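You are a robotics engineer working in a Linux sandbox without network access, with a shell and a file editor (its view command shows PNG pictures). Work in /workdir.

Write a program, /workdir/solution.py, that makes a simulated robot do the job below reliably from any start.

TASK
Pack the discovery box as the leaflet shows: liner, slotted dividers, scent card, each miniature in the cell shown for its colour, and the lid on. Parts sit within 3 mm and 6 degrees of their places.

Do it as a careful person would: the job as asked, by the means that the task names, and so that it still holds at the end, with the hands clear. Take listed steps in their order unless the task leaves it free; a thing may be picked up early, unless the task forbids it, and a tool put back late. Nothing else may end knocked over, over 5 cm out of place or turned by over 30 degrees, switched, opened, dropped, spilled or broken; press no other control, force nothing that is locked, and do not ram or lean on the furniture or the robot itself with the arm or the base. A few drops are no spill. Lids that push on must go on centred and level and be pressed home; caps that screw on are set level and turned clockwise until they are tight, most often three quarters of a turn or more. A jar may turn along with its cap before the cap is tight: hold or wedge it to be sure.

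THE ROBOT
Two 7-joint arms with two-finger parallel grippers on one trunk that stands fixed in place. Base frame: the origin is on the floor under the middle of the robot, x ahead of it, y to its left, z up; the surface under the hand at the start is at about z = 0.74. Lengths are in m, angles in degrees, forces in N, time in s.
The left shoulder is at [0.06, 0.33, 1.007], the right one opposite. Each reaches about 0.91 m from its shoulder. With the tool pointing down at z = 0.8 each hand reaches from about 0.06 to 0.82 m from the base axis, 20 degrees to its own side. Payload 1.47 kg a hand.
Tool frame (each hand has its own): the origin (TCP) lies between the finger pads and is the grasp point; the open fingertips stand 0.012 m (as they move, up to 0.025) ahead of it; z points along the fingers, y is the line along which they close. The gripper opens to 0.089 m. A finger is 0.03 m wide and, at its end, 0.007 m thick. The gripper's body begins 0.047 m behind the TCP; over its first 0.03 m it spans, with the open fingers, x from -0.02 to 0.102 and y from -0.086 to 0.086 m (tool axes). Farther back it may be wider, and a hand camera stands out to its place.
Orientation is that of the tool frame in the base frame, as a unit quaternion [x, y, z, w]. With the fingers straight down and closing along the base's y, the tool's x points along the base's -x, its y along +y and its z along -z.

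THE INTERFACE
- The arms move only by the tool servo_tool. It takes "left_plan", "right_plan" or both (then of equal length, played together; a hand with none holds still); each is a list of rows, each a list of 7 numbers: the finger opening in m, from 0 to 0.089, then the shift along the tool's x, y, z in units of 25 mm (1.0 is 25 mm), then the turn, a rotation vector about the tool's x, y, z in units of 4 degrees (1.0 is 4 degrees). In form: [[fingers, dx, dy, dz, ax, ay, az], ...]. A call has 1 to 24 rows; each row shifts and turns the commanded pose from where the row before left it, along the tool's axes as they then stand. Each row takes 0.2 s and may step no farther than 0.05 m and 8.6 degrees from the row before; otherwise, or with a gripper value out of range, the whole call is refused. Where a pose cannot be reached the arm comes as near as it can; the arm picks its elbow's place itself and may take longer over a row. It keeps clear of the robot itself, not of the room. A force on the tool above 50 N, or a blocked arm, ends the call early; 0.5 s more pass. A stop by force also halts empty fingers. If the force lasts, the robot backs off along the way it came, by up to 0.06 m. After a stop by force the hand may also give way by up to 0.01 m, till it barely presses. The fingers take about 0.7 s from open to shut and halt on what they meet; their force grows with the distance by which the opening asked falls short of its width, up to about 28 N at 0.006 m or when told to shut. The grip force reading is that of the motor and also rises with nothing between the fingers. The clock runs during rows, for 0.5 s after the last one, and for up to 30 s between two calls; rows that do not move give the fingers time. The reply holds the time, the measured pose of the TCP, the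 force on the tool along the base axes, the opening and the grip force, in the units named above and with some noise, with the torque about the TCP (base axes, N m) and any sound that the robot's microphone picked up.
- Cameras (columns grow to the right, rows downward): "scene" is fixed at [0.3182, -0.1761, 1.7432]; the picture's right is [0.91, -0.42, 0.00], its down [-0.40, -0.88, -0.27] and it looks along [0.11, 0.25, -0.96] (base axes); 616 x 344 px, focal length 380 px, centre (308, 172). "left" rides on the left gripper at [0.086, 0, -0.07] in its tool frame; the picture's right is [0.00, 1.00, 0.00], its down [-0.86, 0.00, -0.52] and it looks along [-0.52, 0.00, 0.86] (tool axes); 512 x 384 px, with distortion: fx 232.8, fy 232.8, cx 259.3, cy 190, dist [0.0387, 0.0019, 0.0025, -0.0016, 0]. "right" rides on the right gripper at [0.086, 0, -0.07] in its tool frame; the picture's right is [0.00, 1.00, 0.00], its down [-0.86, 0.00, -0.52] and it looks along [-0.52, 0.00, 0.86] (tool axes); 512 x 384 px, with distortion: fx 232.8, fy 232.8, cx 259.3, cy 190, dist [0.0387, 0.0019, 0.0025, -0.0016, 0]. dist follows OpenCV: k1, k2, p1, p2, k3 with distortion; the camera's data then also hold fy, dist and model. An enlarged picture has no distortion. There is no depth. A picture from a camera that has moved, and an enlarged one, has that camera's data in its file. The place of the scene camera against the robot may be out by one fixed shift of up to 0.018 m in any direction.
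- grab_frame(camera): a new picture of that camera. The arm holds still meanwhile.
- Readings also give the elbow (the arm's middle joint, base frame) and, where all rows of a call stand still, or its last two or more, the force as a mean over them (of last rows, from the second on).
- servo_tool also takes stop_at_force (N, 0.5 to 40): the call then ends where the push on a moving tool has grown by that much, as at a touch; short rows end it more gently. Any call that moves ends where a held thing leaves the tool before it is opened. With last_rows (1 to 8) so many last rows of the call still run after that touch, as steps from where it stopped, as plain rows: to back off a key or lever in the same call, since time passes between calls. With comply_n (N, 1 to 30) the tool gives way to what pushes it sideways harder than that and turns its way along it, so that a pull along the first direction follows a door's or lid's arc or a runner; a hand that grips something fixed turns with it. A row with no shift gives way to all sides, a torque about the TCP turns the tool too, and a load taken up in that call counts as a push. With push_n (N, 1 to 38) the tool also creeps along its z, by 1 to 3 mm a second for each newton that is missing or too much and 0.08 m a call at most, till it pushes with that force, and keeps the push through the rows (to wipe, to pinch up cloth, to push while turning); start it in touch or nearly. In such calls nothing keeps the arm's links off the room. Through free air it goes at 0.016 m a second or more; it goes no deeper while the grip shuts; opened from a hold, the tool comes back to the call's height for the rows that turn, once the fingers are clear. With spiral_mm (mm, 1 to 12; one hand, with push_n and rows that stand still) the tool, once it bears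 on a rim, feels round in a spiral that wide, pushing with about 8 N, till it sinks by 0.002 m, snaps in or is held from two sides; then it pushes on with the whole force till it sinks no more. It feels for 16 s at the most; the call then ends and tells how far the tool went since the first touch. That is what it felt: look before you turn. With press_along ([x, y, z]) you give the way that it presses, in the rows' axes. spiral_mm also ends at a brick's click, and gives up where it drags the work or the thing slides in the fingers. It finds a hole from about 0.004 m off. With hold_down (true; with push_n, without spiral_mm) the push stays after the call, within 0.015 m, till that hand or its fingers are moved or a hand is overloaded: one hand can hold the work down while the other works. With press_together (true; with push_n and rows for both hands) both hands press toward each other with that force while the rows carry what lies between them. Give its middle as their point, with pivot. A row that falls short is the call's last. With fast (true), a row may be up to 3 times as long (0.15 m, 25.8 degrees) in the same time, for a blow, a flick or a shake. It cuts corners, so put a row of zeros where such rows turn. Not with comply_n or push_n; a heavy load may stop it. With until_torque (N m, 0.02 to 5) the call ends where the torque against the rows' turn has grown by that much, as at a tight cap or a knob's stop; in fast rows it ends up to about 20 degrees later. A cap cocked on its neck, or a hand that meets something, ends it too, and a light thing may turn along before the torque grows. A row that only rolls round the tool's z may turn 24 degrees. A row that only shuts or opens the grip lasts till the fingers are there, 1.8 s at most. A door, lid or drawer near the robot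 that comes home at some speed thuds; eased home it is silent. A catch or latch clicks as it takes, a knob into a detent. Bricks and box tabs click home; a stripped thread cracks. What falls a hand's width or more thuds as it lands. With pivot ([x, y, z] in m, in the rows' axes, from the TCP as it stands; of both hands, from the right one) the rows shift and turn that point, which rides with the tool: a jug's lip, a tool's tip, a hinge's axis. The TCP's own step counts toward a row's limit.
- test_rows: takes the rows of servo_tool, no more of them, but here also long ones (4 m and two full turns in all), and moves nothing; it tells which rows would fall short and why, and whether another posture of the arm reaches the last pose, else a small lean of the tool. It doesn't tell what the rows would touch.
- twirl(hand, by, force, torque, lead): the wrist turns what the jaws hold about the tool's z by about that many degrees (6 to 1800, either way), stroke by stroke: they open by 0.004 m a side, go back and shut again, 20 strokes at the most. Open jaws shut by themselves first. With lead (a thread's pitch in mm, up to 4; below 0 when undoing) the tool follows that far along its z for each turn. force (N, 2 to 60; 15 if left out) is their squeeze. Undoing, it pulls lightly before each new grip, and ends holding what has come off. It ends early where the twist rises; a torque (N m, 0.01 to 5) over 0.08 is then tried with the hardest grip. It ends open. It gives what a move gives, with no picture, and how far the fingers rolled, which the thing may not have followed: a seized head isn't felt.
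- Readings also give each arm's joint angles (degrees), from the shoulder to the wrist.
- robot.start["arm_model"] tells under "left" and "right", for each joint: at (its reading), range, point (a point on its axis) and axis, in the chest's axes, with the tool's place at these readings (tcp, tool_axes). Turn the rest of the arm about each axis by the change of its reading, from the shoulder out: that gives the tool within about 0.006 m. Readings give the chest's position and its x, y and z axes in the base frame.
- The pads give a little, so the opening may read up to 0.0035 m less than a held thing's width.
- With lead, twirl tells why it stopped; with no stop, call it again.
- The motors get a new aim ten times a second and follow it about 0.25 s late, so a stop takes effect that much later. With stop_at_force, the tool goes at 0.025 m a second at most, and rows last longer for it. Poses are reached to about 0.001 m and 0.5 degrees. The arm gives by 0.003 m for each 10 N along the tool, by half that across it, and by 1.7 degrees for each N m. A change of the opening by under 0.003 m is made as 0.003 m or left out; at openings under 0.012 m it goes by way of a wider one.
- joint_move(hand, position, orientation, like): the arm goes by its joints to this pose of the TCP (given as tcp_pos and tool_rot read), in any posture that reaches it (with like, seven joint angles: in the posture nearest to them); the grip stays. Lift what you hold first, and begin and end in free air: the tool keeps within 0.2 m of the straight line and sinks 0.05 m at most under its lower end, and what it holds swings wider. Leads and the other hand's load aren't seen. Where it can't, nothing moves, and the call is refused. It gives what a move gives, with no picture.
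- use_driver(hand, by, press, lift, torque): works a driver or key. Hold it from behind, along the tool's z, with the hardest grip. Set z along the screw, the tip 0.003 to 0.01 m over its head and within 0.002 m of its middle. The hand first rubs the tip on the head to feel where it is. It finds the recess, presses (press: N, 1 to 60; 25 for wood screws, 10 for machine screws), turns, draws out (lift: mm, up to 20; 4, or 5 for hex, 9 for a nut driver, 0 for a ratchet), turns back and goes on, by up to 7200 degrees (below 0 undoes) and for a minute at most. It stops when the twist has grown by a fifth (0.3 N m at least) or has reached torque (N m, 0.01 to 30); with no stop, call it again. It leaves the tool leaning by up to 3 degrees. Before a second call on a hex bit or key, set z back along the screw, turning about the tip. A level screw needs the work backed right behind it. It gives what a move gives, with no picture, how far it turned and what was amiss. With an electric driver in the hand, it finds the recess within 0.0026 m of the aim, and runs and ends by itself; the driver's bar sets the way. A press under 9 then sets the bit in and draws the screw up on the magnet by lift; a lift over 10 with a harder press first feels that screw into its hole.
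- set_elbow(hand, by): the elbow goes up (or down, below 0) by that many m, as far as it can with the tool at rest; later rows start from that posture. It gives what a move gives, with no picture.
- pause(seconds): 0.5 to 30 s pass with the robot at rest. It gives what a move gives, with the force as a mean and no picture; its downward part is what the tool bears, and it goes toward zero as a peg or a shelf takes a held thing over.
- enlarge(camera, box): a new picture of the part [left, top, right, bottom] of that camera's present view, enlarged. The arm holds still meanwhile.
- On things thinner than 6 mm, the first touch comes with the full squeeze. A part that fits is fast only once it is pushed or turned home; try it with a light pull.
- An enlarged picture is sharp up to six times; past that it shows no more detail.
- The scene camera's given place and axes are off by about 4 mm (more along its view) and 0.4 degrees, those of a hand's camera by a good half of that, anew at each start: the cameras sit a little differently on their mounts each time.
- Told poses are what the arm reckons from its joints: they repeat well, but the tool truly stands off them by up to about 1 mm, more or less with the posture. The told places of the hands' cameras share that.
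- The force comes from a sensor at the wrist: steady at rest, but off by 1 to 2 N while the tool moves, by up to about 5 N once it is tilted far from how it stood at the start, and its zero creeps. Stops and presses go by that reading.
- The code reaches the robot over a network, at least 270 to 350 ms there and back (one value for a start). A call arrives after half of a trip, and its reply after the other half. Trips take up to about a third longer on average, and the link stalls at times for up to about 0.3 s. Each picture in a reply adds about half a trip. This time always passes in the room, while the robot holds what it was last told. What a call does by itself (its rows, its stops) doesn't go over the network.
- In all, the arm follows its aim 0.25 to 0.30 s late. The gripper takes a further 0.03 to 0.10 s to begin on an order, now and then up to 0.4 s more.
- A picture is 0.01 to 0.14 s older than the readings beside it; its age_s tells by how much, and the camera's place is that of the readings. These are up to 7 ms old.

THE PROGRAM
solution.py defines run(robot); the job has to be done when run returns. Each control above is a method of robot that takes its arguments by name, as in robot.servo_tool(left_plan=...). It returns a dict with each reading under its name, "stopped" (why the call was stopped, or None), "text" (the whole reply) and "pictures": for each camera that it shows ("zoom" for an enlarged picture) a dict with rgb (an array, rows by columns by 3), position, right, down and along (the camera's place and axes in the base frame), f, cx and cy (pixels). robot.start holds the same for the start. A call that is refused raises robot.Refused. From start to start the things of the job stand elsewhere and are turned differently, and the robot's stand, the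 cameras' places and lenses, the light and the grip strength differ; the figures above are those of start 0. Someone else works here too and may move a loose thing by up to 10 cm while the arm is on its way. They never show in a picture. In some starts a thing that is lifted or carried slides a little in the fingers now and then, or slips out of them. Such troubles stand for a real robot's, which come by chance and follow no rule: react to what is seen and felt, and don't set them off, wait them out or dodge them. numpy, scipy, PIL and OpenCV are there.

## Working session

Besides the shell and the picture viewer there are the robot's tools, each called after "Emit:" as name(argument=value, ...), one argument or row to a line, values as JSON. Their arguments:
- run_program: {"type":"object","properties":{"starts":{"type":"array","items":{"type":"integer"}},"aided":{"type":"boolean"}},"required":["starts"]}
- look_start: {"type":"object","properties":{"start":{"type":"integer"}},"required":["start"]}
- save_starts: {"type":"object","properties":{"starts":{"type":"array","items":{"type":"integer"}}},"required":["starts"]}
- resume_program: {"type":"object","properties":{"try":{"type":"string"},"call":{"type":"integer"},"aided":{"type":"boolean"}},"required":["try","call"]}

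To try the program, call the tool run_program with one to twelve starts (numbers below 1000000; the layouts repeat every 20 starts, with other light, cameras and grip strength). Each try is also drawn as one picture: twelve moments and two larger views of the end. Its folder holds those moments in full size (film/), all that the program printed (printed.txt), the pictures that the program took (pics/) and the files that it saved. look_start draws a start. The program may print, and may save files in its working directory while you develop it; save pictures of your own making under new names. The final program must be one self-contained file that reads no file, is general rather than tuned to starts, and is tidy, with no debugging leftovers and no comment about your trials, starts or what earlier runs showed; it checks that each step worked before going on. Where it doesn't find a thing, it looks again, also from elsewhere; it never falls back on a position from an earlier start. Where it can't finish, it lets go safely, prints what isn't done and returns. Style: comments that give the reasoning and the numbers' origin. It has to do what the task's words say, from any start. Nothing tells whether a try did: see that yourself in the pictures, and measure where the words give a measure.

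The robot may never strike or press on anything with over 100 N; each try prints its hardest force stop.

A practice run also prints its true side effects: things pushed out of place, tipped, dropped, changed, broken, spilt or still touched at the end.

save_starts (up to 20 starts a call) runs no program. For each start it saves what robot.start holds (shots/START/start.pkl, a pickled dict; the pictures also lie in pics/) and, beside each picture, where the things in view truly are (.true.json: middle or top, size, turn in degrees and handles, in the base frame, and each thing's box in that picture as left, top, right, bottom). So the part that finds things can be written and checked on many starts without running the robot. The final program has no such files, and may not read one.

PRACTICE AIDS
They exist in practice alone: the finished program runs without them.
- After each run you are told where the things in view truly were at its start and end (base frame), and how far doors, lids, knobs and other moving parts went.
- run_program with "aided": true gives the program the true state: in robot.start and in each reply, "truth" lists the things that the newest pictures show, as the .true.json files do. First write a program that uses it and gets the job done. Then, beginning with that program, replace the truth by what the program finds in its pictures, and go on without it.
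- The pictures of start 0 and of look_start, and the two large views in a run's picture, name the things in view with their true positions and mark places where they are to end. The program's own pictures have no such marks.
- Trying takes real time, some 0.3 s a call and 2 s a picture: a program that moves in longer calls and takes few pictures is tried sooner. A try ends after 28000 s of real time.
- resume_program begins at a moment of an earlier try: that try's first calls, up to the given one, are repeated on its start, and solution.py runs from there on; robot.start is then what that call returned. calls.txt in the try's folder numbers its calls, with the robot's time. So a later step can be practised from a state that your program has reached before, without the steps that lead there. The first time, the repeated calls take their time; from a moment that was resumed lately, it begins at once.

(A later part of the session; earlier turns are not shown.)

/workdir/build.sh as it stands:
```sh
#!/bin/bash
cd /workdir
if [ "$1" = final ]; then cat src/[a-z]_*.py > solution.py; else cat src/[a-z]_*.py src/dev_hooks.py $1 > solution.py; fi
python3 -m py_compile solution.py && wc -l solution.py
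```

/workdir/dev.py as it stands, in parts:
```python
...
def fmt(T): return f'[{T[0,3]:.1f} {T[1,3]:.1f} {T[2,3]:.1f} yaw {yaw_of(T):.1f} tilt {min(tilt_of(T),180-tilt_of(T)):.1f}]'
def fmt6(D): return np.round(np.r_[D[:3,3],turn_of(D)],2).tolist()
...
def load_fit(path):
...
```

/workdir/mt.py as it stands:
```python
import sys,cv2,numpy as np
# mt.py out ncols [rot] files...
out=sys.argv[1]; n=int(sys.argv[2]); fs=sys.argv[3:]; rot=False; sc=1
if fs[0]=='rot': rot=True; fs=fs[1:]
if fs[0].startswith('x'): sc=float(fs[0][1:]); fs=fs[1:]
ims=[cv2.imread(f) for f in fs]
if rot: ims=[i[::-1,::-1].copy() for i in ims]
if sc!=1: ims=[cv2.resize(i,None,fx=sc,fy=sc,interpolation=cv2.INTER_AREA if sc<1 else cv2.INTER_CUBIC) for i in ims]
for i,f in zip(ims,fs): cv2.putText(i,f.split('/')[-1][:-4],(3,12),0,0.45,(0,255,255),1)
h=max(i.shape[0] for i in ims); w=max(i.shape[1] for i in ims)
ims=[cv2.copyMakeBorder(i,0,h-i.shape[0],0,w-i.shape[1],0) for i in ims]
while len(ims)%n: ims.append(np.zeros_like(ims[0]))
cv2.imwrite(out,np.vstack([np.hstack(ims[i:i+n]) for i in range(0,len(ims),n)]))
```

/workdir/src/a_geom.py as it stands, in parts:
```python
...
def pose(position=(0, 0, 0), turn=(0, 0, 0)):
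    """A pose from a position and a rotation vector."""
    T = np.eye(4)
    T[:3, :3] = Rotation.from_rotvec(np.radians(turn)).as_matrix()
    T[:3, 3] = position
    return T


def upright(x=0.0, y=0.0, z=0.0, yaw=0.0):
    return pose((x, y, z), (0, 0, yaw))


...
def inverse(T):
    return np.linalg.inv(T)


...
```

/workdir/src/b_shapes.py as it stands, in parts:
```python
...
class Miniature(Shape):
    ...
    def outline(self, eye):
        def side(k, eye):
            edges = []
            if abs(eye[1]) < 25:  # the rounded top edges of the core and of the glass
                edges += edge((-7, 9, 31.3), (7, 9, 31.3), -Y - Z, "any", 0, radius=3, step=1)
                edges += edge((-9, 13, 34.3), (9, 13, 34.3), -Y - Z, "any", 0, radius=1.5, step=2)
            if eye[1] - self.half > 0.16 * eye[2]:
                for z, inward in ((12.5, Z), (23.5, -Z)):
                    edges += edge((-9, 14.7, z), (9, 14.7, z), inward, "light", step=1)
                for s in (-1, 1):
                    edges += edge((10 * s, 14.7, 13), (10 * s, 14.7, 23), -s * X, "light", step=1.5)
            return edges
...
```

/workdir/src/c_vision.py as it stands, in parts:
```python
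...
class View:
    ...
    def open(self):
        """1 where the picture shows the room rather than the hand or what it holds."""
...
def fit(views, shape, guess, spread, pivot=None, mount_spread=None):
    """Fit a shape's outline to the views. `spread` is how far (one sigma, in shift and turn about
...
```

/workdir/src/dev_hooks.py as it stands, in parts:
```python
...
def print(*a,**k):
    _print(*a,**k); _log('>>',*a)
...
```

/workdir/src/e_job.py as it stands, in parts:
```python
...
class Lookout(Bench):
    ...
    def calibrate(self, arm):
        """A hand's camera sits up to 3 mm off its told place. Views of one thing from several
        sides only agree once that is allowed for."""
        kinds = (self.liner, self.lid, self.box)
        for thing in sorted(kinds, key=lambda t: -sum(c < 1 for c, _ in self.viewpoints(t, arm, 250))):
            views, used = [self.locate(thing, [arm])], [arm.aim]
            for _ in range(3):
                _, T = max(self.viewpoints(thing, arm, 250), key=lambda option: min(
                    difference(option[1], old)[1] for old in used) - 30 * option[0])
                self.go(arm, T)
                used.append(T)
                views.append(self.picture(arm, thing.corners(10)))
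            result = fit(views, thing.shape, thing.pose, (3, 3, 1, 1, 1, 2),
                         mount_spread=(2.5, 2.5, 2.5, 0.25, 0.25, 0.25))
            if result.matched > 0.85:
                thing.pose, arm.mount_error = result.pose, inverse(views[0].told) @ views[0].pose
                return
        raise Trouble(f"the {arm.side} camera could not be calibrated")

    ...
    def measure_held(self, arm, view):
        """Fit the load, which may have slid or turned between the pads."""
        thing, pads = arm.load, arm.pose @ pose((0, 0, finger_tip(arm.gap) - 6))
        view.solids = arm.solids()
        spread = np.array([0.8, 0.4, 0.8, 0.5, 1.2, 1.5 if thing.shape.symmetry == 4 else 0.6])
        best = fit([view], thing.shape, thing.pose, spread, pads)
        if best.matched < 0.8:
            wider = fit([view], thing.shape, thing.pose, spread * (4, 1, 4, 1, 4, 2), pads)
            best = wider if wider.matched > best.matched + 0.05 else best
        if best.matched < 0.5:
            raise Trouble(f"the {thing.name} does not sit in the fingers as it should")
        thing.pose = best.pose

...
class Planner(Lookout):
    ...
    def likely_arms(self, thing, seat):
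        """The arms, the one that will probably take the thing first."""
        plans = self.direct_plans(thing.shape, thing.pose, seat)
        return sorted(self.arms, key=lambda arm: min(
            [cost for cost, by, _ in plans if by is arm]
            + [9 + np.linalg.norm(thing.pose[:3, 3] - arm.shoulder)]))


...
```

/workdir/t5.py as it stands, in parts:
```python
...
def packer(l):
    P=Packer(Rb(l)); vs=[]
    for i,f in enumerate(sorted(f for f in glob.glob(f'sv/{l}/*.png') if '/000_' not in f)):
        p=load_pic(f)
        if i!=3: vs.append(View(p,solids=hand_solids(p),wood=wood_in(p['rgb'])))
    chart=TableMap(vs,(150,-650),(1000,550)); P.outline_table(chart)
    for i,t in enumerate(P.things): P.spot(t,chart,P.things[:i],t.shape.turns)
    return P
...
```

View /workdir/v/a.png

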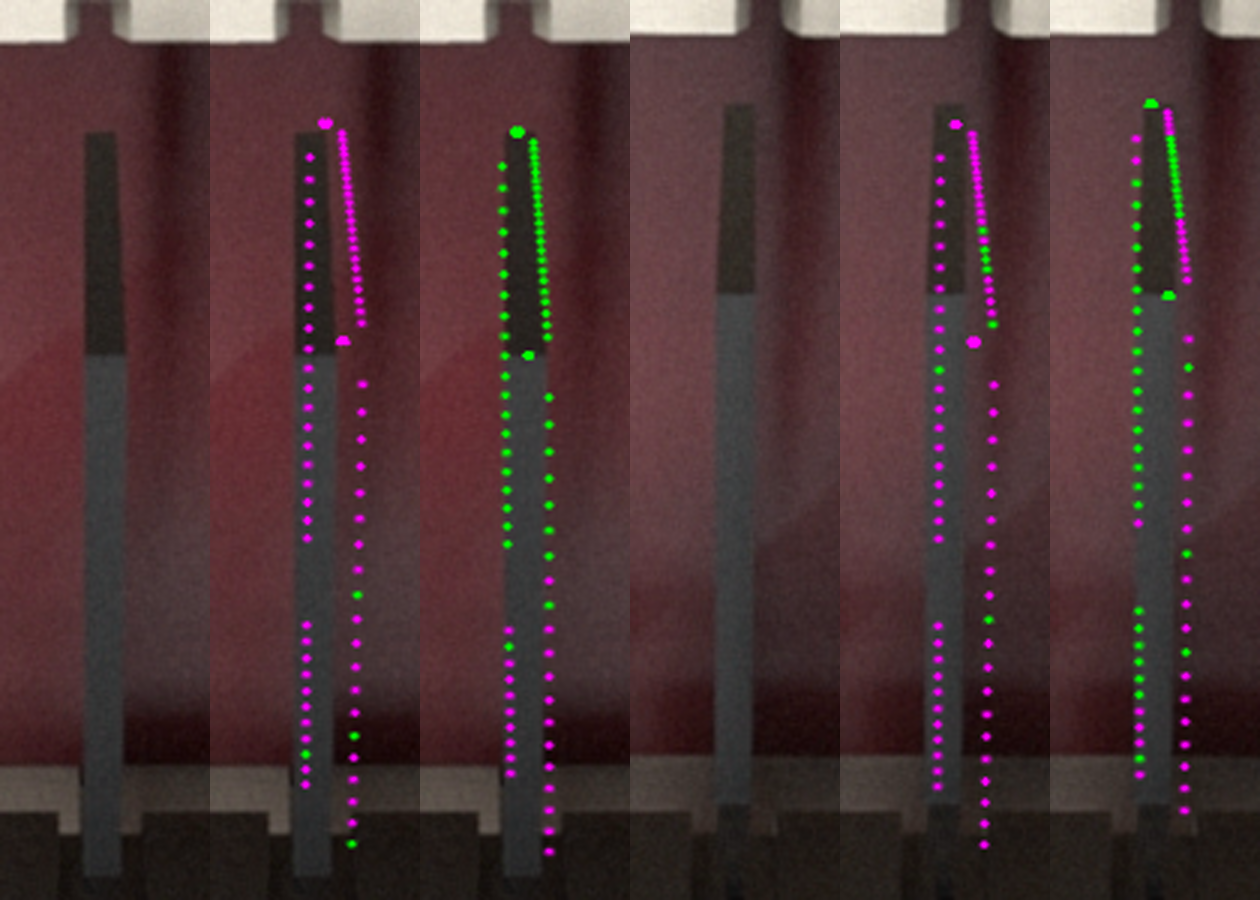

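```bash
cd /workdir && cat > t9.py <<'EOF'
from dev import *
R='runs/012_start106/fits/'
for rs in (0.25,0.1,0.03):
  for cal,others in (('005_Liner',['013_Plate','017_Plate','021_Plate','025_Plate','029_Plate','009_Liner']),('003_Lid',['033_Miniature','039_Miniature','030_Miniature','037_Miniature'])):
    d=load_fit(R+cal+'.pkl'); r=fit(d['views'],d['shape'],d['guess'],d['spread'],None,(2.5,2.5,2.5,rs,rs,rs))
    M=inverse(d['views'][0].told)@d['views'][0].pose
    print(rs,cal,f'{r.matched:.2f}',fmt(r.pose),fmt6(M))
    for o in others:
        d=load_fit(R+o+'.pkl'); v=d['views'][0]; v.pose=v.told@M
        pv=d['guess'] if d['pivot'] is None else d['pivot']
        r=fit([v],d['shape'],d['guess'],d['spread'] if d['pivot'] is None else (1,1.2,1,0.3,1.2,0.3),d['pivot'])
        print('     ',o,f"{r.matched:.2f}",fmt(r.pose),fmt6(inverse(pv)@r.pose@inverse(d['guess'])@pv))
EOF
python3 t9.py
```

```text
0.25 005_Liner 1.00 [636.8 355.5 738.7 yaw -3.3 tilt 0.2] [-2.82, -1.07, 1.4, -0.08, 0.39, 0.08]
      013_Plate 0.94 [583.2 89.4 810.2 yaw -89.0 tilt 0.8] [-0.57, -1.1, -0.13, -0.16, 0.18, -0.08]
      017_Plate 0.81 [617.8 87.5 811.4 yaw -88.5 tilt 1.2] [1.53, -1.09, 0.72, -0.14, -1.24, -0.03]
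      021_Plate 0.92 [599.7 104.1 812.0 yaw 0.4 tilt 0.1] [1.44, -1.06, 0.45, 0.0, 0.33, 0.07]
      025_Plate 0.88 [599.0 72.6 811.0 yaw 0.4 tilt 0.6] [0.45, -0.99, 0.06, 0.02, 0.76, 0.07]
      029_Plate 0.92 [543.2 87.8 811.8 yaw -89.7 tilt 0.5] [0.6, -0.95, 0.26, 0.07, -0.06, 0.04]
      009_Liner 1.00 [558.4 89.2 807.8 yaw 90.6 tilt 0.3] [-0.4, -0.74, 0.05, -0.08, 0.1, 0.04]
0.25 003_Lid 1.00 [496.9 -125.2 740.2 yaw 97.2 tilt 0.1] [-1.15, -0.88, -3.07, -0.23, -0.06, 0.01]
      033_Miniature 0.88 [565.8 55.0 813.2 yaw 0.2 tilt 0.3] [-0.48, 0.55, -0.47, -0.04, 0.08, 0.03]
      039_Miniature 1.00 [564.9 122.0 814.1 yaw 0.2 tilt 0.3] [0.35, -0.33, 0.17, -0.04, 0.26, 0.02]
      030_Miniature 0.78 [677.3 -200.4 740.6 yaw -3.5 tilt 0.2] [0.07, 0.68, 0.12, 0.65, -0.03, -0.8]
      037_Miniature 1.00 [654.0 -68.9 740.5 yaw 9.1 tilt 0.2] [0.06, -0.09, -0.01, -0.08, -0.12, 0.35]
0.1 005_Liner 1.00 [636.8 355.5 738.7 yaw -3.3 tilt 0.2] [-2.03, -0.82, 1.38, -0.03, 0.21, 0.05]
      013_Plate 0.93 [582.8 89.5 810.2 yaw -89.1 tilt 0.8] [-0.68, -0.73, -0.21, -0.12, 0.23, 0.01]
      017_Plate 0.83 [617.4 87.6 811.5 yaw -88.6 tilt 1.1] [1.41, -0.76, 0.66, -0.16, -1.19, 0.03]
      021_Plate 0.78 [599.5 103.3 812.0 yaw 0.4 tilt 0.1] [1.28, -0.24, 0.38, 0.08, 0.29, 0.04]
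      025_Plate 0.99 [598.9 71.6 811.0 yaw 0.5 tilt 0.7] [0.32, -0.01, 0.02, -0.04, 0.83, -0.0]
      029_Plate 0.87 [542.9 87.8 811.9 yaw -89.7 tilt 0.5] [0.47, -0.68, 0.2, 0.06, -0.0, 0.05]
      009_Liner 1.00 [558.4 88.7 808.0 yaw 90.6 tilt 0.3] [-0.44, -0.3, -0.12, -0.05, 0.24, 0.05]
0.1 003_Lid 0.99 [496.9 -125.2 740.3 yaw 97.2 tilt 0.1] [-1.25, -0.41, -3.18, -0.13, -0.04, 0.0]
      033_Miniature 0.89 [565.6 55.1 813.3 yaw 0.2 tilt 0.3] [-0.64, 0.49, -0.63, -0.04, 0.08, 0.03]
      039_Miniature 0.98 [564.7 122.0 814.3 yaw 0.2 tilt 0.3] [0.19, -0.38, -0.02, -0.04, 0.29, 0.02]
      030_Miniature 0.77 [677.3 -200.5 740.6 yaw -3.4 tilt 0.0] [0.05, 0.62, 0.17, 0.64, -0.17, -0.67]
      037_Miniature 1.00 [654.0 -68.9 740.6 yaw 9.1 tilt 0.1] [0.02, -0.08, 0.03, -0.05, -0.26, 0.37]
0.03 005_Liner 0.99 [636.8 355.5 738.7 yaw -3.3 tilt 0.2] [-1.21, -0.7, 1.37, -0.0, 0.03, 0.01]
      013_Plate 0.98 [582.4 89.5 810.3 yaw -89.1 tilt 0.8] [-0.72, -0.25, -0.27, -0.03, 0.26, 0.01]
      017_Plate 0.88 [617.0 87.7 811.5 yaw -88.6 tilt 1.1] [1.35, -0.27, 0.6, -0.09, -1.2, 0.04]
      021_Plate 0.94 [599.5 103.3 812.1 yaw 0.3 tilt 0.0] [1.24, -0.2, 0.31, 0.13, 0.32, 0.14]
      025_Plate 0.98 [598.8 71.2 811.1 yaw 0.4 tilt 0.6] [0.27, 0.42, -0.04, 0.03, 0.84, 0.05]
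      029_Plate 0.87 [542.6 87.8 811.9 yaw -89.8 tilt 0.6] [0.42, -0.28, 0.15, 0.16, 0.01, 0.11]
      009_Liner 1.00 [558.5 88.3 808.2 yaw 90.6 tilt 0.3] [-0.42, 0.17, -0.28, -0.01, 0.35, 0.06]
0.03 003_Lid 0.99 [496.9 -125.2 740.4 yaw 97.2 tilt 0.1] [-1.4, 0.14, -3.3, -0.02, -0.01, -0.0]
      033_Miniature 0.86 [565.4 55.1 813.5 yaw 0.2 tilt 0.3] [-0.84, 0.43, -0.77, -0.04, 0.03, 0.03]
      039_Miniature 0.98 [564.6 122.1 814.5 yaw 0.2 tilt 0.4] [-0.0, -0.45, -0.23, -0.04, 0.32, 0.02]
      030_Miniature 0.76 [677.2 -200.5 740.6 yaw -3.4 tilt 0.2] [-0.0, 0.62, 0.21, 0.73, -0.33, -0.67]
      037_Miniature 1.00 [653.9 -68.9 740.6 yaw 9.2 tilt 0.2] [-0.03, -0.09, 0.07, -0.03, -0.43, 0.43]
```

```bash
cd /workdir && sed -i 's/mount_spread=(2.5, 2.5, 2.5, 0.25, 0.25, 0.25)/mount_spread=(2.5, 2.5, 2.5, 0.05, 0.05, 0.05)/; s/spread = np.array(\[0.8, 0.4, 0.8, 0.5, 1.2, 1.5 if thing.shape.symmetry == 4 else 0.6\])/spread = np.array([0.8, 0.6, 0.8, 0.3, 1.2, 1.5 if thing.shape.symmetry == 4 else 0.4])/' src/e_job.py && sed -i 's/> 0.16 \* eye\[2\]/> 0.2 * eye[2]/' src/b_shapes.py && ./build.sh && python3 - <<'EOF'
import os
os.chdir('/workdir')
exec(open('t5.py').read().split("if __name__")[0])
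P=packer(6); print([fmt(t.pose) for t in P.things]); print(P.likely_arms(P.liner,upright(0,-2.9,3.5))[0].side)
EOF
```

```text
1473 solution.py
Traceback (most recent call last):
  File "<stdin>", line 4, in <module>
  File "<string>", line 10, in packer
  File "solution", line 1013, in spot
  File "solution", line 566, in spot
AttributeError: 'Plate' object has no attribute 'pattern'
```

Emit:
run_program(
  starts=[120,121,122,126],
)

```text
start 120: the program ran to its end; ended at 652 s after 254 calls; force stops 0; side effects: none; picture: runs/013_start120/film.png
truly, at the start (base frame, m): discovery box middle [0.648, 0.092, 0.757], turned -172.0 degrees; grooved liner middle [0.612, 0.28, 0.76], turned -10.0 degrees; black divider middle [0.363, 0.309, 0.77], turned -104.0 degrees; yellow divider middle [0.421, 0.294, 0.77], turned -104.0 degrees; black divider middle [0.392, 0.302, 0.77], turned -104.0 degrees; yellow divider middle [0.45, 0.287, 0.77], turned -104.0 degrees; scent card middle [0.479, 0.28, 0.773], turned -104.0 degrees; red miniature middle [0.516, 0.017, 0.77], turned 99.0 degrees; orange miniature middle [0.541, -0.157, 0.768], turned -18.0 degrees; yellow miniature middle [0.485, -0.199, 0.768], turned -111.0 degrees; green miniature middle [0.592, -0.338, 0.768], turned 66.0 degrees; teal miniature middle [0.721, -0.145, 0.768], turned 131.0 degrees; blue miniature middle [0.534, -0.074, 0.768], turned -143.0 degrees; purple miniature middle [0.48, -0.317, 0.768], turned -172.0 degrees; pink miniature middle [0.531, 0.112, 0.77], turned 87.0 degrees; white miniature middle [0.431, -0.247, 0.768], turned 133.0 degrees
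truly, at the end (base frame, m): discovery box middle [0.642, 0.087, 0.757], turned -173.0 degrees; grooved liner middle [0.642, 0.088, 0.766], turned 7.0 degrees; black divider middle [0.64, 0.101, 0.764], turned -173.0 degrees; yellow divider middle [0.659, 0.086, 0.764], turned 97.0 degrees; black divider middle [0.644, 0.068, 0.764], turned -173.0 degrees; yellow divider middle [0.626, 0.082, 0.764], turned 97.0 degrees; scent card middle [0.638, 0.14, 0.775], turned -173.0 degrees; red miniature middle [0.607, 0.113, 0.774], turned 6.0 degrees; orange miniature middle [0.562, -0.091, 0.755], turned -20.0 degrees; yellow miniature middle [0.485, -0.199, 0.768], turned -111.0 degrees; green miniature middle [0.592, -0.338, 0.768], turned 66.0 degrees; teal miniature middle [0.721, -0.145, 0.768], turned 131.0 degrees; blue miniature middle [0.533, -0.072, 0.768], turned -137.0 degrees; purple miniature middle [0.48, -0.317, 0.768], turned -172.0 degrees; pink miniature middle [0.531, 0.112, 0.77], turned 87.0 degrees; white miniature middle [0.431, -0.247, 0.768], turned 133.0 degrees
Trouble: the orange miniature slipped out of the fingers.
The orange miniature is not where it was; looking for it.
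The orange miniature is not where it was; looking for it.
The orange miniature is not where it was; looking for it.
The orange miniature is not where it was; looking for it.
The orange miniature is not where it was; looking for it.
Not done: the orange miniature was not found

start 121: the program ran to its end; ended at 96 s after 29 calls; force stops 0; side effects: none; picture: runs/013_start121/film.png
truly, at the start (base frame, m): discovery box middle [0.516, 0.072, 0.757], turned 101.0 degrees; grooved liner middle [0.543, 0.333, 0.76], turned 63.0 degrees; black divider middle [0.257, 0.246, 0.77], turned -65.0 degrees; yellow divider middle [0.312, 0.271, 0.77], turned -65.0 degrees; black divider middle [0.284, 0.258, 0.77], turned -65.0 degrees; yellow divider middle [0.339, 0.283, 0.77], turned -65.0 degrees; scent card middle [0.366, 0.296, 0.773], turned -65.0 degrees; red miniature middle [0.562, -0.103, 0.768], turned 88.0 degrees; orange miniature middle [0.504, -0.285, 0.768], turned 114.0 degrees; yellow miniature middle [0.385, 0.057, 0.77], turned 172.0 degrees; green miniature middle [0.673, -0.271, 0.768], turned -170.0 degrees; teal miniature middle [0.451, 0.184, 0.768], turned -36.0 degrees; blue miniature middle [0.275, -0.308, 0.768], turned 76.0 degrees; purple miniature middle [0.563, -0.04, 0.769], turned -28.0 degrees; pink miniature middle [0.47, -0.217, 0.768], turned -32.0 degrees; white miniature middle [0.347, -0.288, 0.768], turned -36.0 degrees
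truly, at the end (base frame, m): discovery box middle [0.516, 0.072, 0.757], turned 101.0 degrees; grooved liner middle [0.543, 0.333, 0.76], turned 63.0 degrees; black divider middle [0.257, 0.246, 0.77], turned -65.0 degrees; yellow divider middle [0.312, 0.271, 0.77], turned -65.0 degrees; black divider middle [0.284, 0.258, 0.77], turned -65.0 degrees; yellow divider middle [0.339, 0.283, 0.77], turned -65.0 degrees; scent card middle [0.366, 0.296, 0.773], turned -65.0 degrees; red miniature middle [0.562, -0.103, 0.768], turned 88.0 degrees; orange miniature middle [0.504, -0.285, 0.768], turned 114.0 degrees; yellow miniature middle [0.385, 0.057, 0.77], turned 172.0 degrees; green miniature middle [0.673, -0.271, 0.768], turned -170.0 degrees; teal miniature middle [0.451, 0.184, 0.768], turned -36.0 degrees; blue miniature middle [0.275, -0.308, 0.768], turned 76.0 degrees; purple miniature middle [0.563, -0.04, 0.769], turned -28.0 degrees; pink miniature middle [0.47, -0.217, 0.768], turned -32.0 degrees; white miniature middle [0.347, -0.288, 0.768], turned -36.0 degrees
Not done: the right hand did not arrive (41 mm short)

start 122: the program ran to its end; ended at 1022 s after 405 calls; force stops 0; side effects: none; picture: runs/013_start122/film.png
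truly, at the start (base frame, m): discovery box middle [0.672, 0.069, 0.757], turned -47.0 degrees; grooved liner middle [0.681, 0.294, 0.76], turned 178.0 degrees; black divider middle [0.387, 0.3, 0.77], turned -94.0 degrees; yellow divider middle [0.447, 0.297, 0.77], turned -94.0 degrees; black divider middle [0.417, 0.298, 0.77], turned -94.0 degrees; yellow divider middle [0.477, 0.295, 0.77], turned -94.0 degrees; scent card middle [0.507, 0.293, 0.773], turned -94.0 degrees; red miniature middle [0.881, -0.165, 0.768], turned -71.0 degrees; orange miniature middle [0.403, -0.234, 0.768], turned -30.0 degrees; yellow miniature middle [0.462, -0.003, 0.768], turned -49.0 degrees; green miniature middle [0.678, -0.338, 0.768], turned 115.0 degrees; teal miniature middle [0.456, -0.142, 0.768], turned -1.0 degrees; blue miniature middle [0.576, -0.359, 0.768], turned 50.0 degrees; purple miniature middle [0.648, -0.136, 0.768], turned -104.0 degrees; pink miniature middle [0.403, -0.122, 0.768], turned -165.0 degrees; white miniature middle [0.562, -0.265, 0.768], turned -18.0 degrees
truly, at the end (base frame, m): discovery box middle [0.672, 0.069, 0.757], turned -47.0 degrees; grooved liner middle [0.673, 0.069, 0.766], turned 133.0 degrees; black divider middle [0.663, 0.059, 0.764], turned -47.0 degrees; yellow divider middle [0.664, 0.082, 0.764], turned 43.0 degrees; black divider middle [0.687, 0.082, 0.764], turned -47.0 degrees; yellow divider middle [0.687, 0.059, 0.764], turned 43.0 degrees; scent card middle [0.634, 0.032, 0.775], turned -47.0 degrees; red miniature middle [0.674, 0.024, 0.774], turned 43.0 degrees; orange miniature middle [0.652, 0.048, 0.774], turned 43.0 degrees; yellow miniature middle [0.629, 0.072, 0.774], turned 42.0 degrees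; green miniature middle [0.698, 0.047, 0.774], turned 134.0 degrees; teal miniature middle [0.675, 0.071, 0.774], turned 44.0 degrees; blue miniature middle [0.653, 0.095, 0.774], turned 134.0 degrees; purple miniature middle [0.723, 0.069, 0.774], turned -47.0 degrees; pink miniature middle [0.699, 0.094, 0.774], turned 132.0 degrees; white miniature middle [0.677, 0.116, 0.774], turned -46.0 degrees
The red miniature is not where it was; looking for it.
The white miniature is not where it was; looking for it.

start 126: the program ran to its end; ended at 871 s after 363 calls; force stops 0; side effects: none; picture: runs/013_start126/film.png
truly, at the start (base frame, m): discovery box middle [0.594, 0.088, 0.757], turned 90.0 degrees; grooved liner middle [0.636, 0.358, 0.76], turned -3.0 degrees; black divider middle [0.394, 0.328, 0.77], turned -81.0 degrees; yellow divider middle [0.454, 0.338, 0.77], turned -81.0 degrees; black divider middle [0.424, 0.333, 0.77], turned -81.0 degrees; yellow divider middle [0.483, 0.342, 0.77], turned -81.0 degrees; scent card middle [0.513, 0.347, 0.773], turned -81.0 degrees; red miniature middle [0.677, -0.201, 0.768], turned -3.0 degrees; orange miniature middle [0.769, -0.263, 0.768], turned -139.0 degrees; yellow miniature middle [0.654, -0.07, 0.768], turned 9.0 degrees; green miniature middle [0.601, -0.106, 0.768], turned -23.0 degrees; teal miniature middle [0.885, -0.141, 0.768], turned -30.0 degrees; blue miniature middle [0.406, 0.095, 0.768], turned -27.0 degrees; purple miniature middle [0.585, -0.263, 0.768], turned 150.0 degrees; pink miniature middle [0.414, 0.188, 0.768], turned 159.0 degrees; white miniature middle [0.42, 0.01, 0.768], turned -176.0 degrees
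truly, at the end (base frame, m): discovery box middle [0.595, 0.088, 0.757], turned 91.0 degrees; grooved liner middle [0.595, 0.089, 0.766], turned 91.0 degrees; black divider middle [0.582, 0.089, 0.764], turned -89.0 degrees; yellow divider middle [0.598, 0.105, 0.764], turned 1.0 degrees; black divider middle [0.615, 0.089, 0.764], turned -89.0 degrees; yellow divider middle [0.599, 0.073, 0.764], turned 1.0 degrees; scent card middle [0.543, 0.09, 0.775], turned -88.0 degrees; red miniature middle [0.566, 0.055, 0.774], turned 0.0 degrees; orange miniature middle [0.566, 0.089, 0.774], turned -180.0 degrees; yellow miniature middle [0.565, 0.122, 0.774], turned 2.0 degrees; green miniature middle [0.598, 0.056, 0.774], turned -90.0 degrees; teal miniature middle [0.599, 0.089, 0.774], turned 1.0 degrees; blue miniature middle [0.597, 0.122, 0.774], turned -89.0 degrees; purple miniature middle [0.632, 0.057, 0.774], turned -180.0 degrees; pink miniature middle [0.631, 0.089, 0.774], turned -179.0 degrees; white miniature middle [0.632, 0.122, 0.774], turned -179.0 degrees
```

```bash
cd /workdir && for s in 122 126; do echo == $s; tail -22 runs/013_start$s/log.txt | cut -c1-170; done; echo == 121; tail -8 runs/013_start121/log.txt | cut -c1-200; echo == 120; grep -n "STOP\|>>\|SOUND\|joint_move" runs/013_start120/log.txt | cut -c1-260; cp solution.py old/sol_013.py
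```

```text
== 122
   feel l 850>820 short=0.0 err=[0.1, -0.1, 0.9] dF=[-0.2, 0.1, 0.1] gap=14.9 c381
   feel l 820>812 short=3.2 err=[0.4, -0.1, 3.2] dF=[0.1, 0.0, 0.6] gap=14.9 c382
   fit075 Liner m=0.97 n=124 [675.4 70.5 747.6 yaw 133.4 tilt 0.3] d=[0.13, -0.35, -0.08, -0.04, 0.09, 0.02] 
release left liner c383 j=[-132, -56, 134, 74, 41, 67, -48] [677.9 116.7 815.1 yaw 133.1 tilt 0.7]
pack lid  c385
locate lid  c385
   spot Lid  0.98 [500.1 100.5 740.0 yaw 175.5 tilt 0.0]
   fit076 Lid m=1.00 n=257 [501.5 98.4 742.6 yaw 175.5 tilt 1.7] d=[-0.14, 0.08, 0.18, 0.08, 0.1, 0.01] 1.00 0.47 1.00
pick left lid  c387 j=[-94, -29, 112, 106, 29, 65, -22] [524.9 84.1 923.4 yaw 150.5 tilt 0.3]
   feel l 835>810 short=0.0 err=[0.1, -0.9, -0.1] dF=[0.0, 0.2, 0.0] gap=28.8 c389
   feel l 810>830 short=0.0 err=[0.5, -0.8, -0.7] dF=[-0.3, -0.3, -1.1] gap=20.0 c391
insert left  c391 j=[-91, -34, 114, 120, 41, 51, -5] [500.2 98.4 829.5 yaw 175.5 tilt 1.7]
line_up left  c391 j=[-91, -34, 114, 120, 41, 51, -5] [500.2 98.4 829.5 yaw 175.5 tilt 1.7]
   fit077 Liner m=0.99 n=80 [675.6 70.0 747.7 yaw 133.3 tilt 0.2] d=[-0.5, 0.14, 0.09, -0.02, -0.0, -0.0] 
   fit078 Lid m=0.99 n=72 [639.4 103.4 811.1 yaw 133.4 tilt 0.1] d=[0.49, 0.86, 0.0, -0.02, -0.14, 0.03] 
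   feel l 858>849 short=0.0 err=[0.3, -0.3, 0.3] dF=[0.1, -0.1, -0.1] gap=20.0 c397
   feel l 849>846 short=0.0 err=[0.3, -0.3, 0.7] dF=[-0.1, 0.3, -0.1] gap=20.0 c398
   feel l 846>838 short=3.4 err=[0.4, -0.2, 3.4] dF=[-0.2, 0.0, 1.1] gap=20.0 c399
release left liner c399 j=[-130, -56, 134, 68, 39, 71, -42] [674.3 69.0 841.3 yaw 133.2 tilt 0.5]
press left lid   c401 j=[-130, -54, 133, 66, 38, 74, -41] [673.8 68.5 871.4 yaw 133.2 tilt 0.6]
   feel l 874>852 short=0.0 err=[0.4, 0.1, 0.3] dF=[-0.1, 0.4, 2.4] gap=0.0 c403
real 1095s cpu 30s
== 126
   feel l 852>822 short=0.0 err=[0.5, 0.1, -0.2] dF=[0.2, -0.2, 0.2] gap=14.8 c339
   feel l 822>814 short=3.6 err=[0.9, 0.0, 3.6] dF=[0.2, 0.0, 0.7] gap=14.8 c340
   fit073 Liner m=0.96 n=47 [597.7 88.1 746.9 yaw 90.6 tilt 0.1] d=[-0.29, -0.18, 0.02, 0.01, 0.03, -0.16] 
release left liner c341 j=[45, 40, -31, 92, 24, 54, 7] [630.9 122.4 817.1 yaw -179.1 tilt 0.4]
pack lid  c343
locate lid  c343
   spot Lid  0.96 [495.2 -125.7 740.0 yaw 97.2 tilt 0.0]
   fit074 Lid m=1.00 n=258 [497.1 -126.0 740.7 yaw 97.2 tilt 0.4] d=[-0.01, -0.02, 0.03, -0.02, 0.01, 0.0] 1.00 0.55 1.00
pick left lid  c345 j=[61, 42, -26, 67, 18, 75, 36] [524.7 -127.2 922.2 yaw 180.0 tilt 0.5]
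   feel l 836>808 short=0.0 err=[0.1, -0.5, -0.5] dF=[-0.2, 0.1, -0.1] gap=28.8 c347
   feel l 808>828 short=0.0 err=[0.3, -0.5, -0.1] dF=[0.1, -0.3, -1.0] gap=20.0 c349
insert left  c349 j=[56, 40, -12, 84, 9, 57, -42] [496.9 -126.6 828.1 yaw 97.0 tilt 0.3]
line_up left  c349 j=[56, 40, -12, 84, 9, 57, -42] [496.9 -126.6 828.1 yaw 97.0 tilt 0.3]
   fit075 Liner m=1.00 n=78 [597.9 88.2 747.0 yaw 90.6 tilt 0.1] d=[0.11, -0.19, 0.06, 0.0, 0.04, -0.01] 
   fit076 Lid m=1.00 n=76 [594.4 137.0 810.9 yaw 90.7 tilt 0.2] d=[-0.24, 0.4, -0.06, -0.07, 0.25, -0.01] 
   feel l 857>848 short=0.0 err=[0.0, -0.2, -0.2] dF=[0.0, -0.1, -0.2] gap=20.0 c355
   feel l 848>845 short=0.0 err=[0.0, -0.2, 0.1] dF=[0.3, -0.3, -0.1] gap=20.0 c356
   feel l 845>837 short=3.3 err=[0.4, 0.0, 3.3] dF=[-0.1, 0.4, 1.8] gap=20.0 c357
release left liner c357 j=[39, 31, -17, 97, 11, 53, -72] [595.7 87.2 840.0 yaw 90.6 tilt 0.4]
press left lid   c359 j=[39, 29, -18, 96, 10, 57, -71] [595.4 87.4 869.9 yaw 90.6 tilt 0.4]
   feel l 873>851 short=0.0 err=[-0.2, -0.3, 0.1] dF=[0.1, -0.1, 1.7] gap=0.0 c361
real 936s cpu 28s
== 121
read_leaflet c17
   fit001 Leaflet m=1.00 n=106 [650.7 31.5 742.5 yaw -91.1 tilt 0.2] d=[0.25, -3.6, 2.03, -0.07, -0.13, 0.92] 
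calibrate right c19 j=[24, 11, 25, 144, -122, 63, 155] [498.3 -64.3 882.8 yaw 178.1 tilt 75.2]
locate lid  c19
   spot Lid  0.95 [294.5 -143.5 740.0 yaw 2.0 tilt 0.0]
   fit002 Lid m=1.00 n=257 [295.3 -142.5 740.5 yaw 1.7 tilt 0.9] d=[0.03, -0.0, 0.01, -0.01, -0.03, 0.0] 1.00 0.57 1.00
>> Not done: the right hand did not arrive (41 mm short)
real 91s cpu 13s
== 120
178:   STOP c214 stopped in row 7 (left hand): the held thing left the tool; the commanded pose is now the measured one [0.5532, -0.122, 0.905] [0.3298, -0.3998, 1.0605] 0.0 0.0889
179:   SOUND c214 heard: thud
180:>> Trouble: the orange miniature slipped out of the fingers.
183:>> The orange miniature is not where it was; looking for it.
186:>> The orange miniature is not where it was; looking for it.
189:>> The orange miniature is not where it was; looking for it.
192:   joint_move [-14.4, -39.7, -0.1, 135.8, -0.1, 83.7, -14.7] [0.3296, 0.3999, 1.0599] c236
205:>> The orange miniature is not where it was; looking for it.
209:>> The orange miniature is not where it was; looking for it.
212:>> Not done: the orange miniature was not found
```

View /workdir/runs/013_start122/film.png

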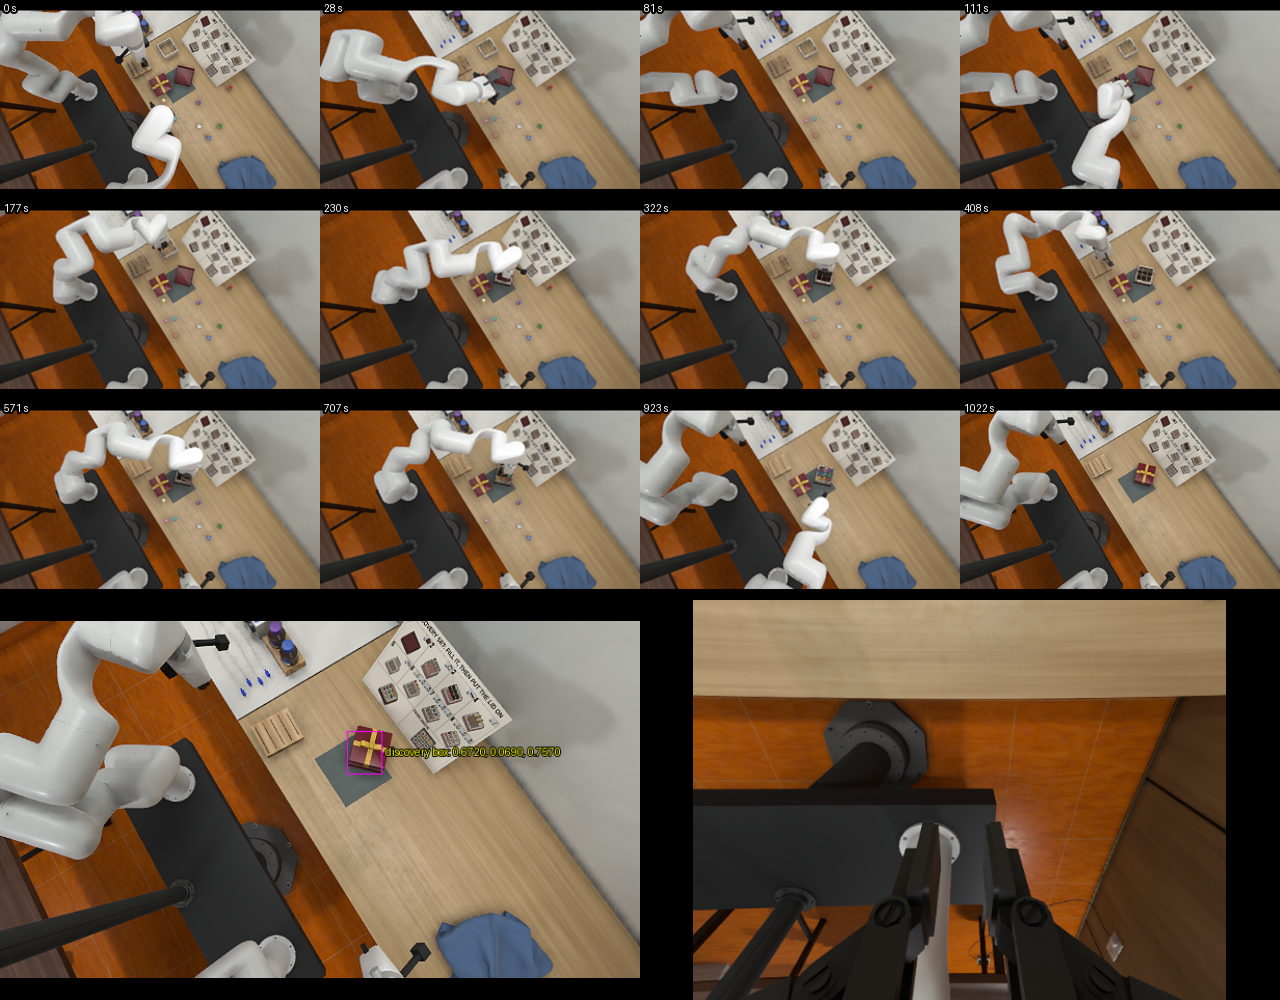

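```bash
cd /workdir && grep -n "fit0.. Box\|fit0.. Liner\|^pack\|short=[1-9]" runs/013_start120/log.txt | cut -c1-150 | sed -n 1,60p; sed -n 170,190p runs/013_start120/log.txt | cut -c1-150; ls runs/013_start120/pics | tail -30 | grep png | tr '\n' ' '
```

```text
29:   fit006 Liner m=1.00 n=226 [610.2 278.4 741.0 yaw -9.8 tilt 0.0] d=[0.02, -0.01, 0.02, -0.01, -0.01, -0.0] 0.85 0.85 0.70 1.00 1.00
30:   fit007 Liner m=1.00 n=856 [611.4 277.3 740.6 yaw -9.8 tilt 0.1] d=[1.41, -0.94, -0.35, -0.0, -0.01, -0.02] 
34:   fit008 Box m=0.87 n=231 [645.2 91.8 741.4 yaw 9.1 tilt 0.9] d=[0.23, 0.06, 0.2, 0.06, 0.1, 0.0] 0.84 0.68 0.87
35:pack liner  c51
38:   fit009 Liner m=1.00 n=226 [611.5 277.5 740.9 yaw -9.8 tilt 0.0] d=[0.01, -0.01, 0.01, -0.01, -0.0, -0.0] 1.00 0.84 0.85 0.69 1.00
44:   fit010 Box m=0.82 n=222 [645.9 92.2 741.8 yaw 8.7 tilt 0.2] d=[0.79, 0.36, 0.34, 0.9, -0.32, -0.43] 
45:   fit011 Liner m=0.84 n=38 [605.9 83.3 811.4 yaw 9.4 tilt 0.7] d=[0.21, -0.14, -0.06, 0.07, -0.03, -0.18] 
47:   feel l 818>802 short=3.7 err=[0.8, -0.8, 3.7] dF=[-0.8, -1.6, 0.8] gap=6.8 c64
50:   fit012 Box m=0.98 n=227 [641.9 88.3 742.7 yaw 7.6 tilt 0.5] d=[-4.53, -3.32, 0.89, 0.45, 0.36, -1.09] 
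51:   fit013 Liner m=1.00 n=37 [605.4 84.7 811.7 yaw 9.2 tilt 0.5] d=[-0.15, -0.52, -0.16, -0.03, 0.29, -0.06] 
54:   feel l 802>794 short=6.4 err=[-0.0, 0.5, 6.4] dF=[0.6, -0.1, 1.2] gap=6.0 c73
56:pack first black divider  c75
66:   fit016 Liner m=1.00 n=195 [642.8 85.8 746.9 yaw 7.3 tilt 0.3] d=[0.46, 0.41, 0.74, -0.2, -0.07, -0.33] 
70:   feel l 801>793 short=4.0 err=[-0.0, -0.2, 4.0] dF=[-0.2, 0.1, 0.5] gap=2.1 c90
71:   fit018 Liner m=1.00 n=129 [643.0 85.5 747.1 yaw 7.1 tilt 0.2] d=[0.21, -0.4, 0.19, -0.05, -0.08, -0.19] 
73:pack second black divider  c93
83:   fit021 Liner m=0.99 n=189 [642.5 85.7 747.1 yaw 7.1 tilt 0.2] d=[-0.51, 0.32, 0.05, 0.0, -0.03, -0.01] 
87:   feel l 802>794 short=4.0 err=[0.7, -0.4, 4.0] dF=[-0.1, 0.3, 0.2] gap=2.1 c108
88:   fit023 Liner m=0.94 n=136 [642.9 85.7 747.1 yaw 6.9 tilt 0.3] d=[0.44, -0.07, -0.06, 0.01, 0.18, -0.23] 
90:pack first yellow divider  c111
100:   fit026 Liner m=1.00 n=149 [642.7 85.1 747.1 yaw 6.9 tilt 0.1] d=[-0.27, -0.58, 0.05, -0.18, -0.09, 0.08] 
102:   feel l 840>831 short=5.9 err=[0.5, 0.0, 6.0] dF=[0.3, -0.2, 0.9] gap=2.1 c125
105:   fit028 Liner m=0.96 n=158 [642.7 84.9 747.1 yaw 7.0 tilt 0.0] d=[-0.03, -0.16, 0.03, -0.03, -0.12, 0.01] 
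109:   fit030 Liner m=0.98 n=87 [642.3 85.2 747.2 yaw 7.2 tilt 0.1] d=[-0.33, 0.36, 0.04, -0.01, -0.03, 0.22] 
112:   feel l 824>802 short=4.0 err=[0.5, -0.0, 4.0] dF=[-0.3, 0.1, 0.9] gap=0.0 c139
113:pack second yellow divider  c140
123:   fit033 Liner m=0.99 n=143 [642.5 85.9 747.3 yaw 7.2 tilt 0.1] d=[0.29, 0.63, 0.09, 0.04, -0.02, 0.05] 
125:   feel l 840>831 short=5.8 err=[0.8, -0.9, 5.7] dF=[-0.3, -0.2, 1.8] gap=2.1 c154
128:   fit035 Liner m=1.00 n=142 [642.4 85.7 747.0 yaw 7.3 tilt 0.0] d=[-0.17, -0.18, -0.28, -0.02, 0.05, 0.07] 
132:   fit037 Liner m=0.98 n=82 [642.2 85.5 747.2 yaw 7.4 tilt 0.1] d=[-0.18, -0.15, 0.23, 0.0, -0.02, 0.1] 
135:   feel l 824>802 short=4.5 err=[1.2, -0.1, 4.5] dF=[-0.2, -0.3, 1.3] gap=0.0 c168
136:pack scent card  c169
146:   fit040 Liner m=0.90 n=167 [643.5 86.1 747.5 yaw 7.4 tilt 0.1] d=[1.32, 0.35, 0.27, -0.07, 0.03, 0.02] 
150:   feel l 824>816 short=4.8 err=[1.3, -0.2, 4.8] dF=[-0.4, 0.5, 0.6] gap=1.3 c184
151:   fit042 Liner m=0.97 n=107 [642.8 85.7 747.2 yaw 7.5 tilt 0.1] d=[-0.71, -0.22, -0.28, 0.22, -0.03, 0.05] 
153:pack red miniature  c187
162:   fit044 Liner m=0.94 n=154 [642.9 85.7 747.0 yaw 7.4 tilt 0.1] d=[0.08, -0.08, -0.16, -0.11, -0.01, -0.04] 
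166:   feel l 819>811 short=4.0 err=[0.5, -1.2, 4.0] dF=[0.4, 0.1, 1.3] gap=14.8 c203
167:   fit046 Liner m=0.96 n=128 [642.8 85.6 747.1 yaw 7.4 tilt 0.1] d=[-0.14, -0.06, 0.08, 0.04, 0.06, -0.03] 
169:pack orange miniature  c206
locate orange miniature  c206
   spot Miniature orange 0.86 [538.5 -157.5 740.0 yaw -0.0 tilt 0.0]
   fit047 Miniature m=0.99 n=68 [540.7 -155.6 740.2 yaw 72.1 tilt 0.3] d=[0.07, -0.11, -0.1, -0.13, -0.19, 0.14] 0.46 0.40 0.43 0.36 0.97 0.99 0.99
pick left orange miniature  c208 j=[-118, -33, 136, 111, 94, 66, -126] [542.8 -46.9 873.3 yaw 90.3 tilt 54.9]
   feel l 835>809 short=0.0 err=[0.2, -0.2, 0.6] dF=[0.2, -0.3, 0.1] gap=25.5 c211
   feel l 809>829 short=0.0 err=[-0.2, -0.2, 0.4] dF=[0.3, 0.2, -0.7] gap=15.1 c213
insert left  c213 j=[-108, -66, 122, 58, 52, 79, 7] [540.8 -155.8 829.6 yaw 161.9 tilt 0.3]
line_up left  c213 j=[-108, -66, 122, 58, 52, 79, 7] [540.8 -155.8 829.6 yaw 161.9 tilt 0.3]
   STOP c214 stopped in row 7 (left hand): the held thing left the tool; the commanded pose is now the measured one [0.5532, -0.122, 0.905] [0.3298, -
   SOUND c214 heard: thud
>> Trouble: the orange miniature slipped out of the fingers.
locate orange miniature  c214
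   spot Miniature orange 0.50 [583.0 -83.3 740.0 yaw -0.0 tilt 0.0]
>> The orange miniature is not where it was; looking for it.
   spot Miniature orange 0.63 [558.0 -64.3 740.0 yaw -0.0 tilt 0.0]
   spot Miniature orange 0.56 [576.5 -83.8 740.0 yaw -0.0 tilt 0.0]
>> The orange miniature is not where it was; looking for it.
   spot Miniature orange 0.73 [569.5 -74.8 740.0 yaw -0.0 tilt 0.0]
   spot Miniature orange 0.55 [562.0 -88.3 740.0 yaw -0.0 tilt 0.0]
>> The orange miniature is not where it was; looking for it.
   fit048 Miniature m=0.50 n=114 [560.8 -85.2 741.0 yaw 64.3 tilt 2.3] d=[0.36, 0.21, 0.05, 0.23, -0.56, 0.82] 0.46 0.38 0.32 0.48 0.52 0.48 0.50
256_zoom.png 258_left.png 260_zoom.png 264_left.png 267_zoom.png 271_left.png 273_left.png 276_left.png 280_right.png 282_right.png 284_right.png 289_zoom.png 292_left.png 294_zoom.png 297_left.png 
```

```bash
cd /workdir && R=runs/013_start120; python3 mt.py v/a.png 3 x0.8 $R/fits/008*.jpg $R/fits/010*.jpg $R/fits/011*.jpg $R/fits/012*.jpg $R/pics/256_zoom.png $R/pics/258_left.png $R/pics/260_zoom.png $R/pics/267_zoom.png $R/pics/289_zoom.png; sed -n 44,55p $R/log.txt | cut -c1-150
```

```text
   fit010 Box m=0.82 n=222 [645.9 92.2 741.8 yaw 8.7 tilt 0.2] d=[0.79, 0.36, 0.34, 0.9, -0.32, -0.43] 
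   fit011 Liner m=0.84 n=38 [605.9 83.3 811.4 yaw 9.4 tilt 0.7] d=[0.21, -0.14, -0.06, 0.07, -0.03, -0.18] 
   feel l 827>818 short=0.0 err=[0.7, 0.0, 1.2] dF=[1.0, -0.3, 1.6] gap=6.0 c63
   feel l 818>802 short=3.7 err=[0.8, -0.8, 3.7] dF=[-0.8, -1.6, 0.8] gap=6.8 c64
   feel l 806>828 short=0.0 err=[-0.9, 1.2, -0.1] dF=[-0.2, 2.1, -3.0] gap=6.0 c65
line_up left  c65 j=[-121, -62, 121, 70, 52, 74, 11] [654.2 38.8 828.3 yaw -171.6 tilt 0.3]
   fit012 Box m=0.98 n=227 [641.9 88.3 742.7 yaw 7.6 tilt 0.5] d=[-4.53, -3.32, 0.89, 0.45, 0.36, -1.09] 
   fit013 Liner m=1.00 n=37 [605.4 84.7 811.7 yaw 9.2 tilt 0.5] d=[-0.15, -0.52, -0.16, -0.03, 0.29, -0.06] 
   feel l 828>819 short=0.0 err=[0.1, -0.2, 0.8] dF=[-0.4, -0.1, -0.3] gap=6.0 c71
   feel l 819>802 short=0.0 err=[0.3, 0.2, 0.8] dF=[-0.1, -0.1, -0.2] gap=6.0 c72
   feel l 802>794 short=6.4 err=[-0.0, 0.5, 6.4] dF=[0.6, -0.1, 1.2] gap=6.0 c73
release left box c73 j=[-121, -64, 123, 70, 52, 73, 10] [650.0 33.9 800.6 yaw -172.8 tilt 0.7]
```

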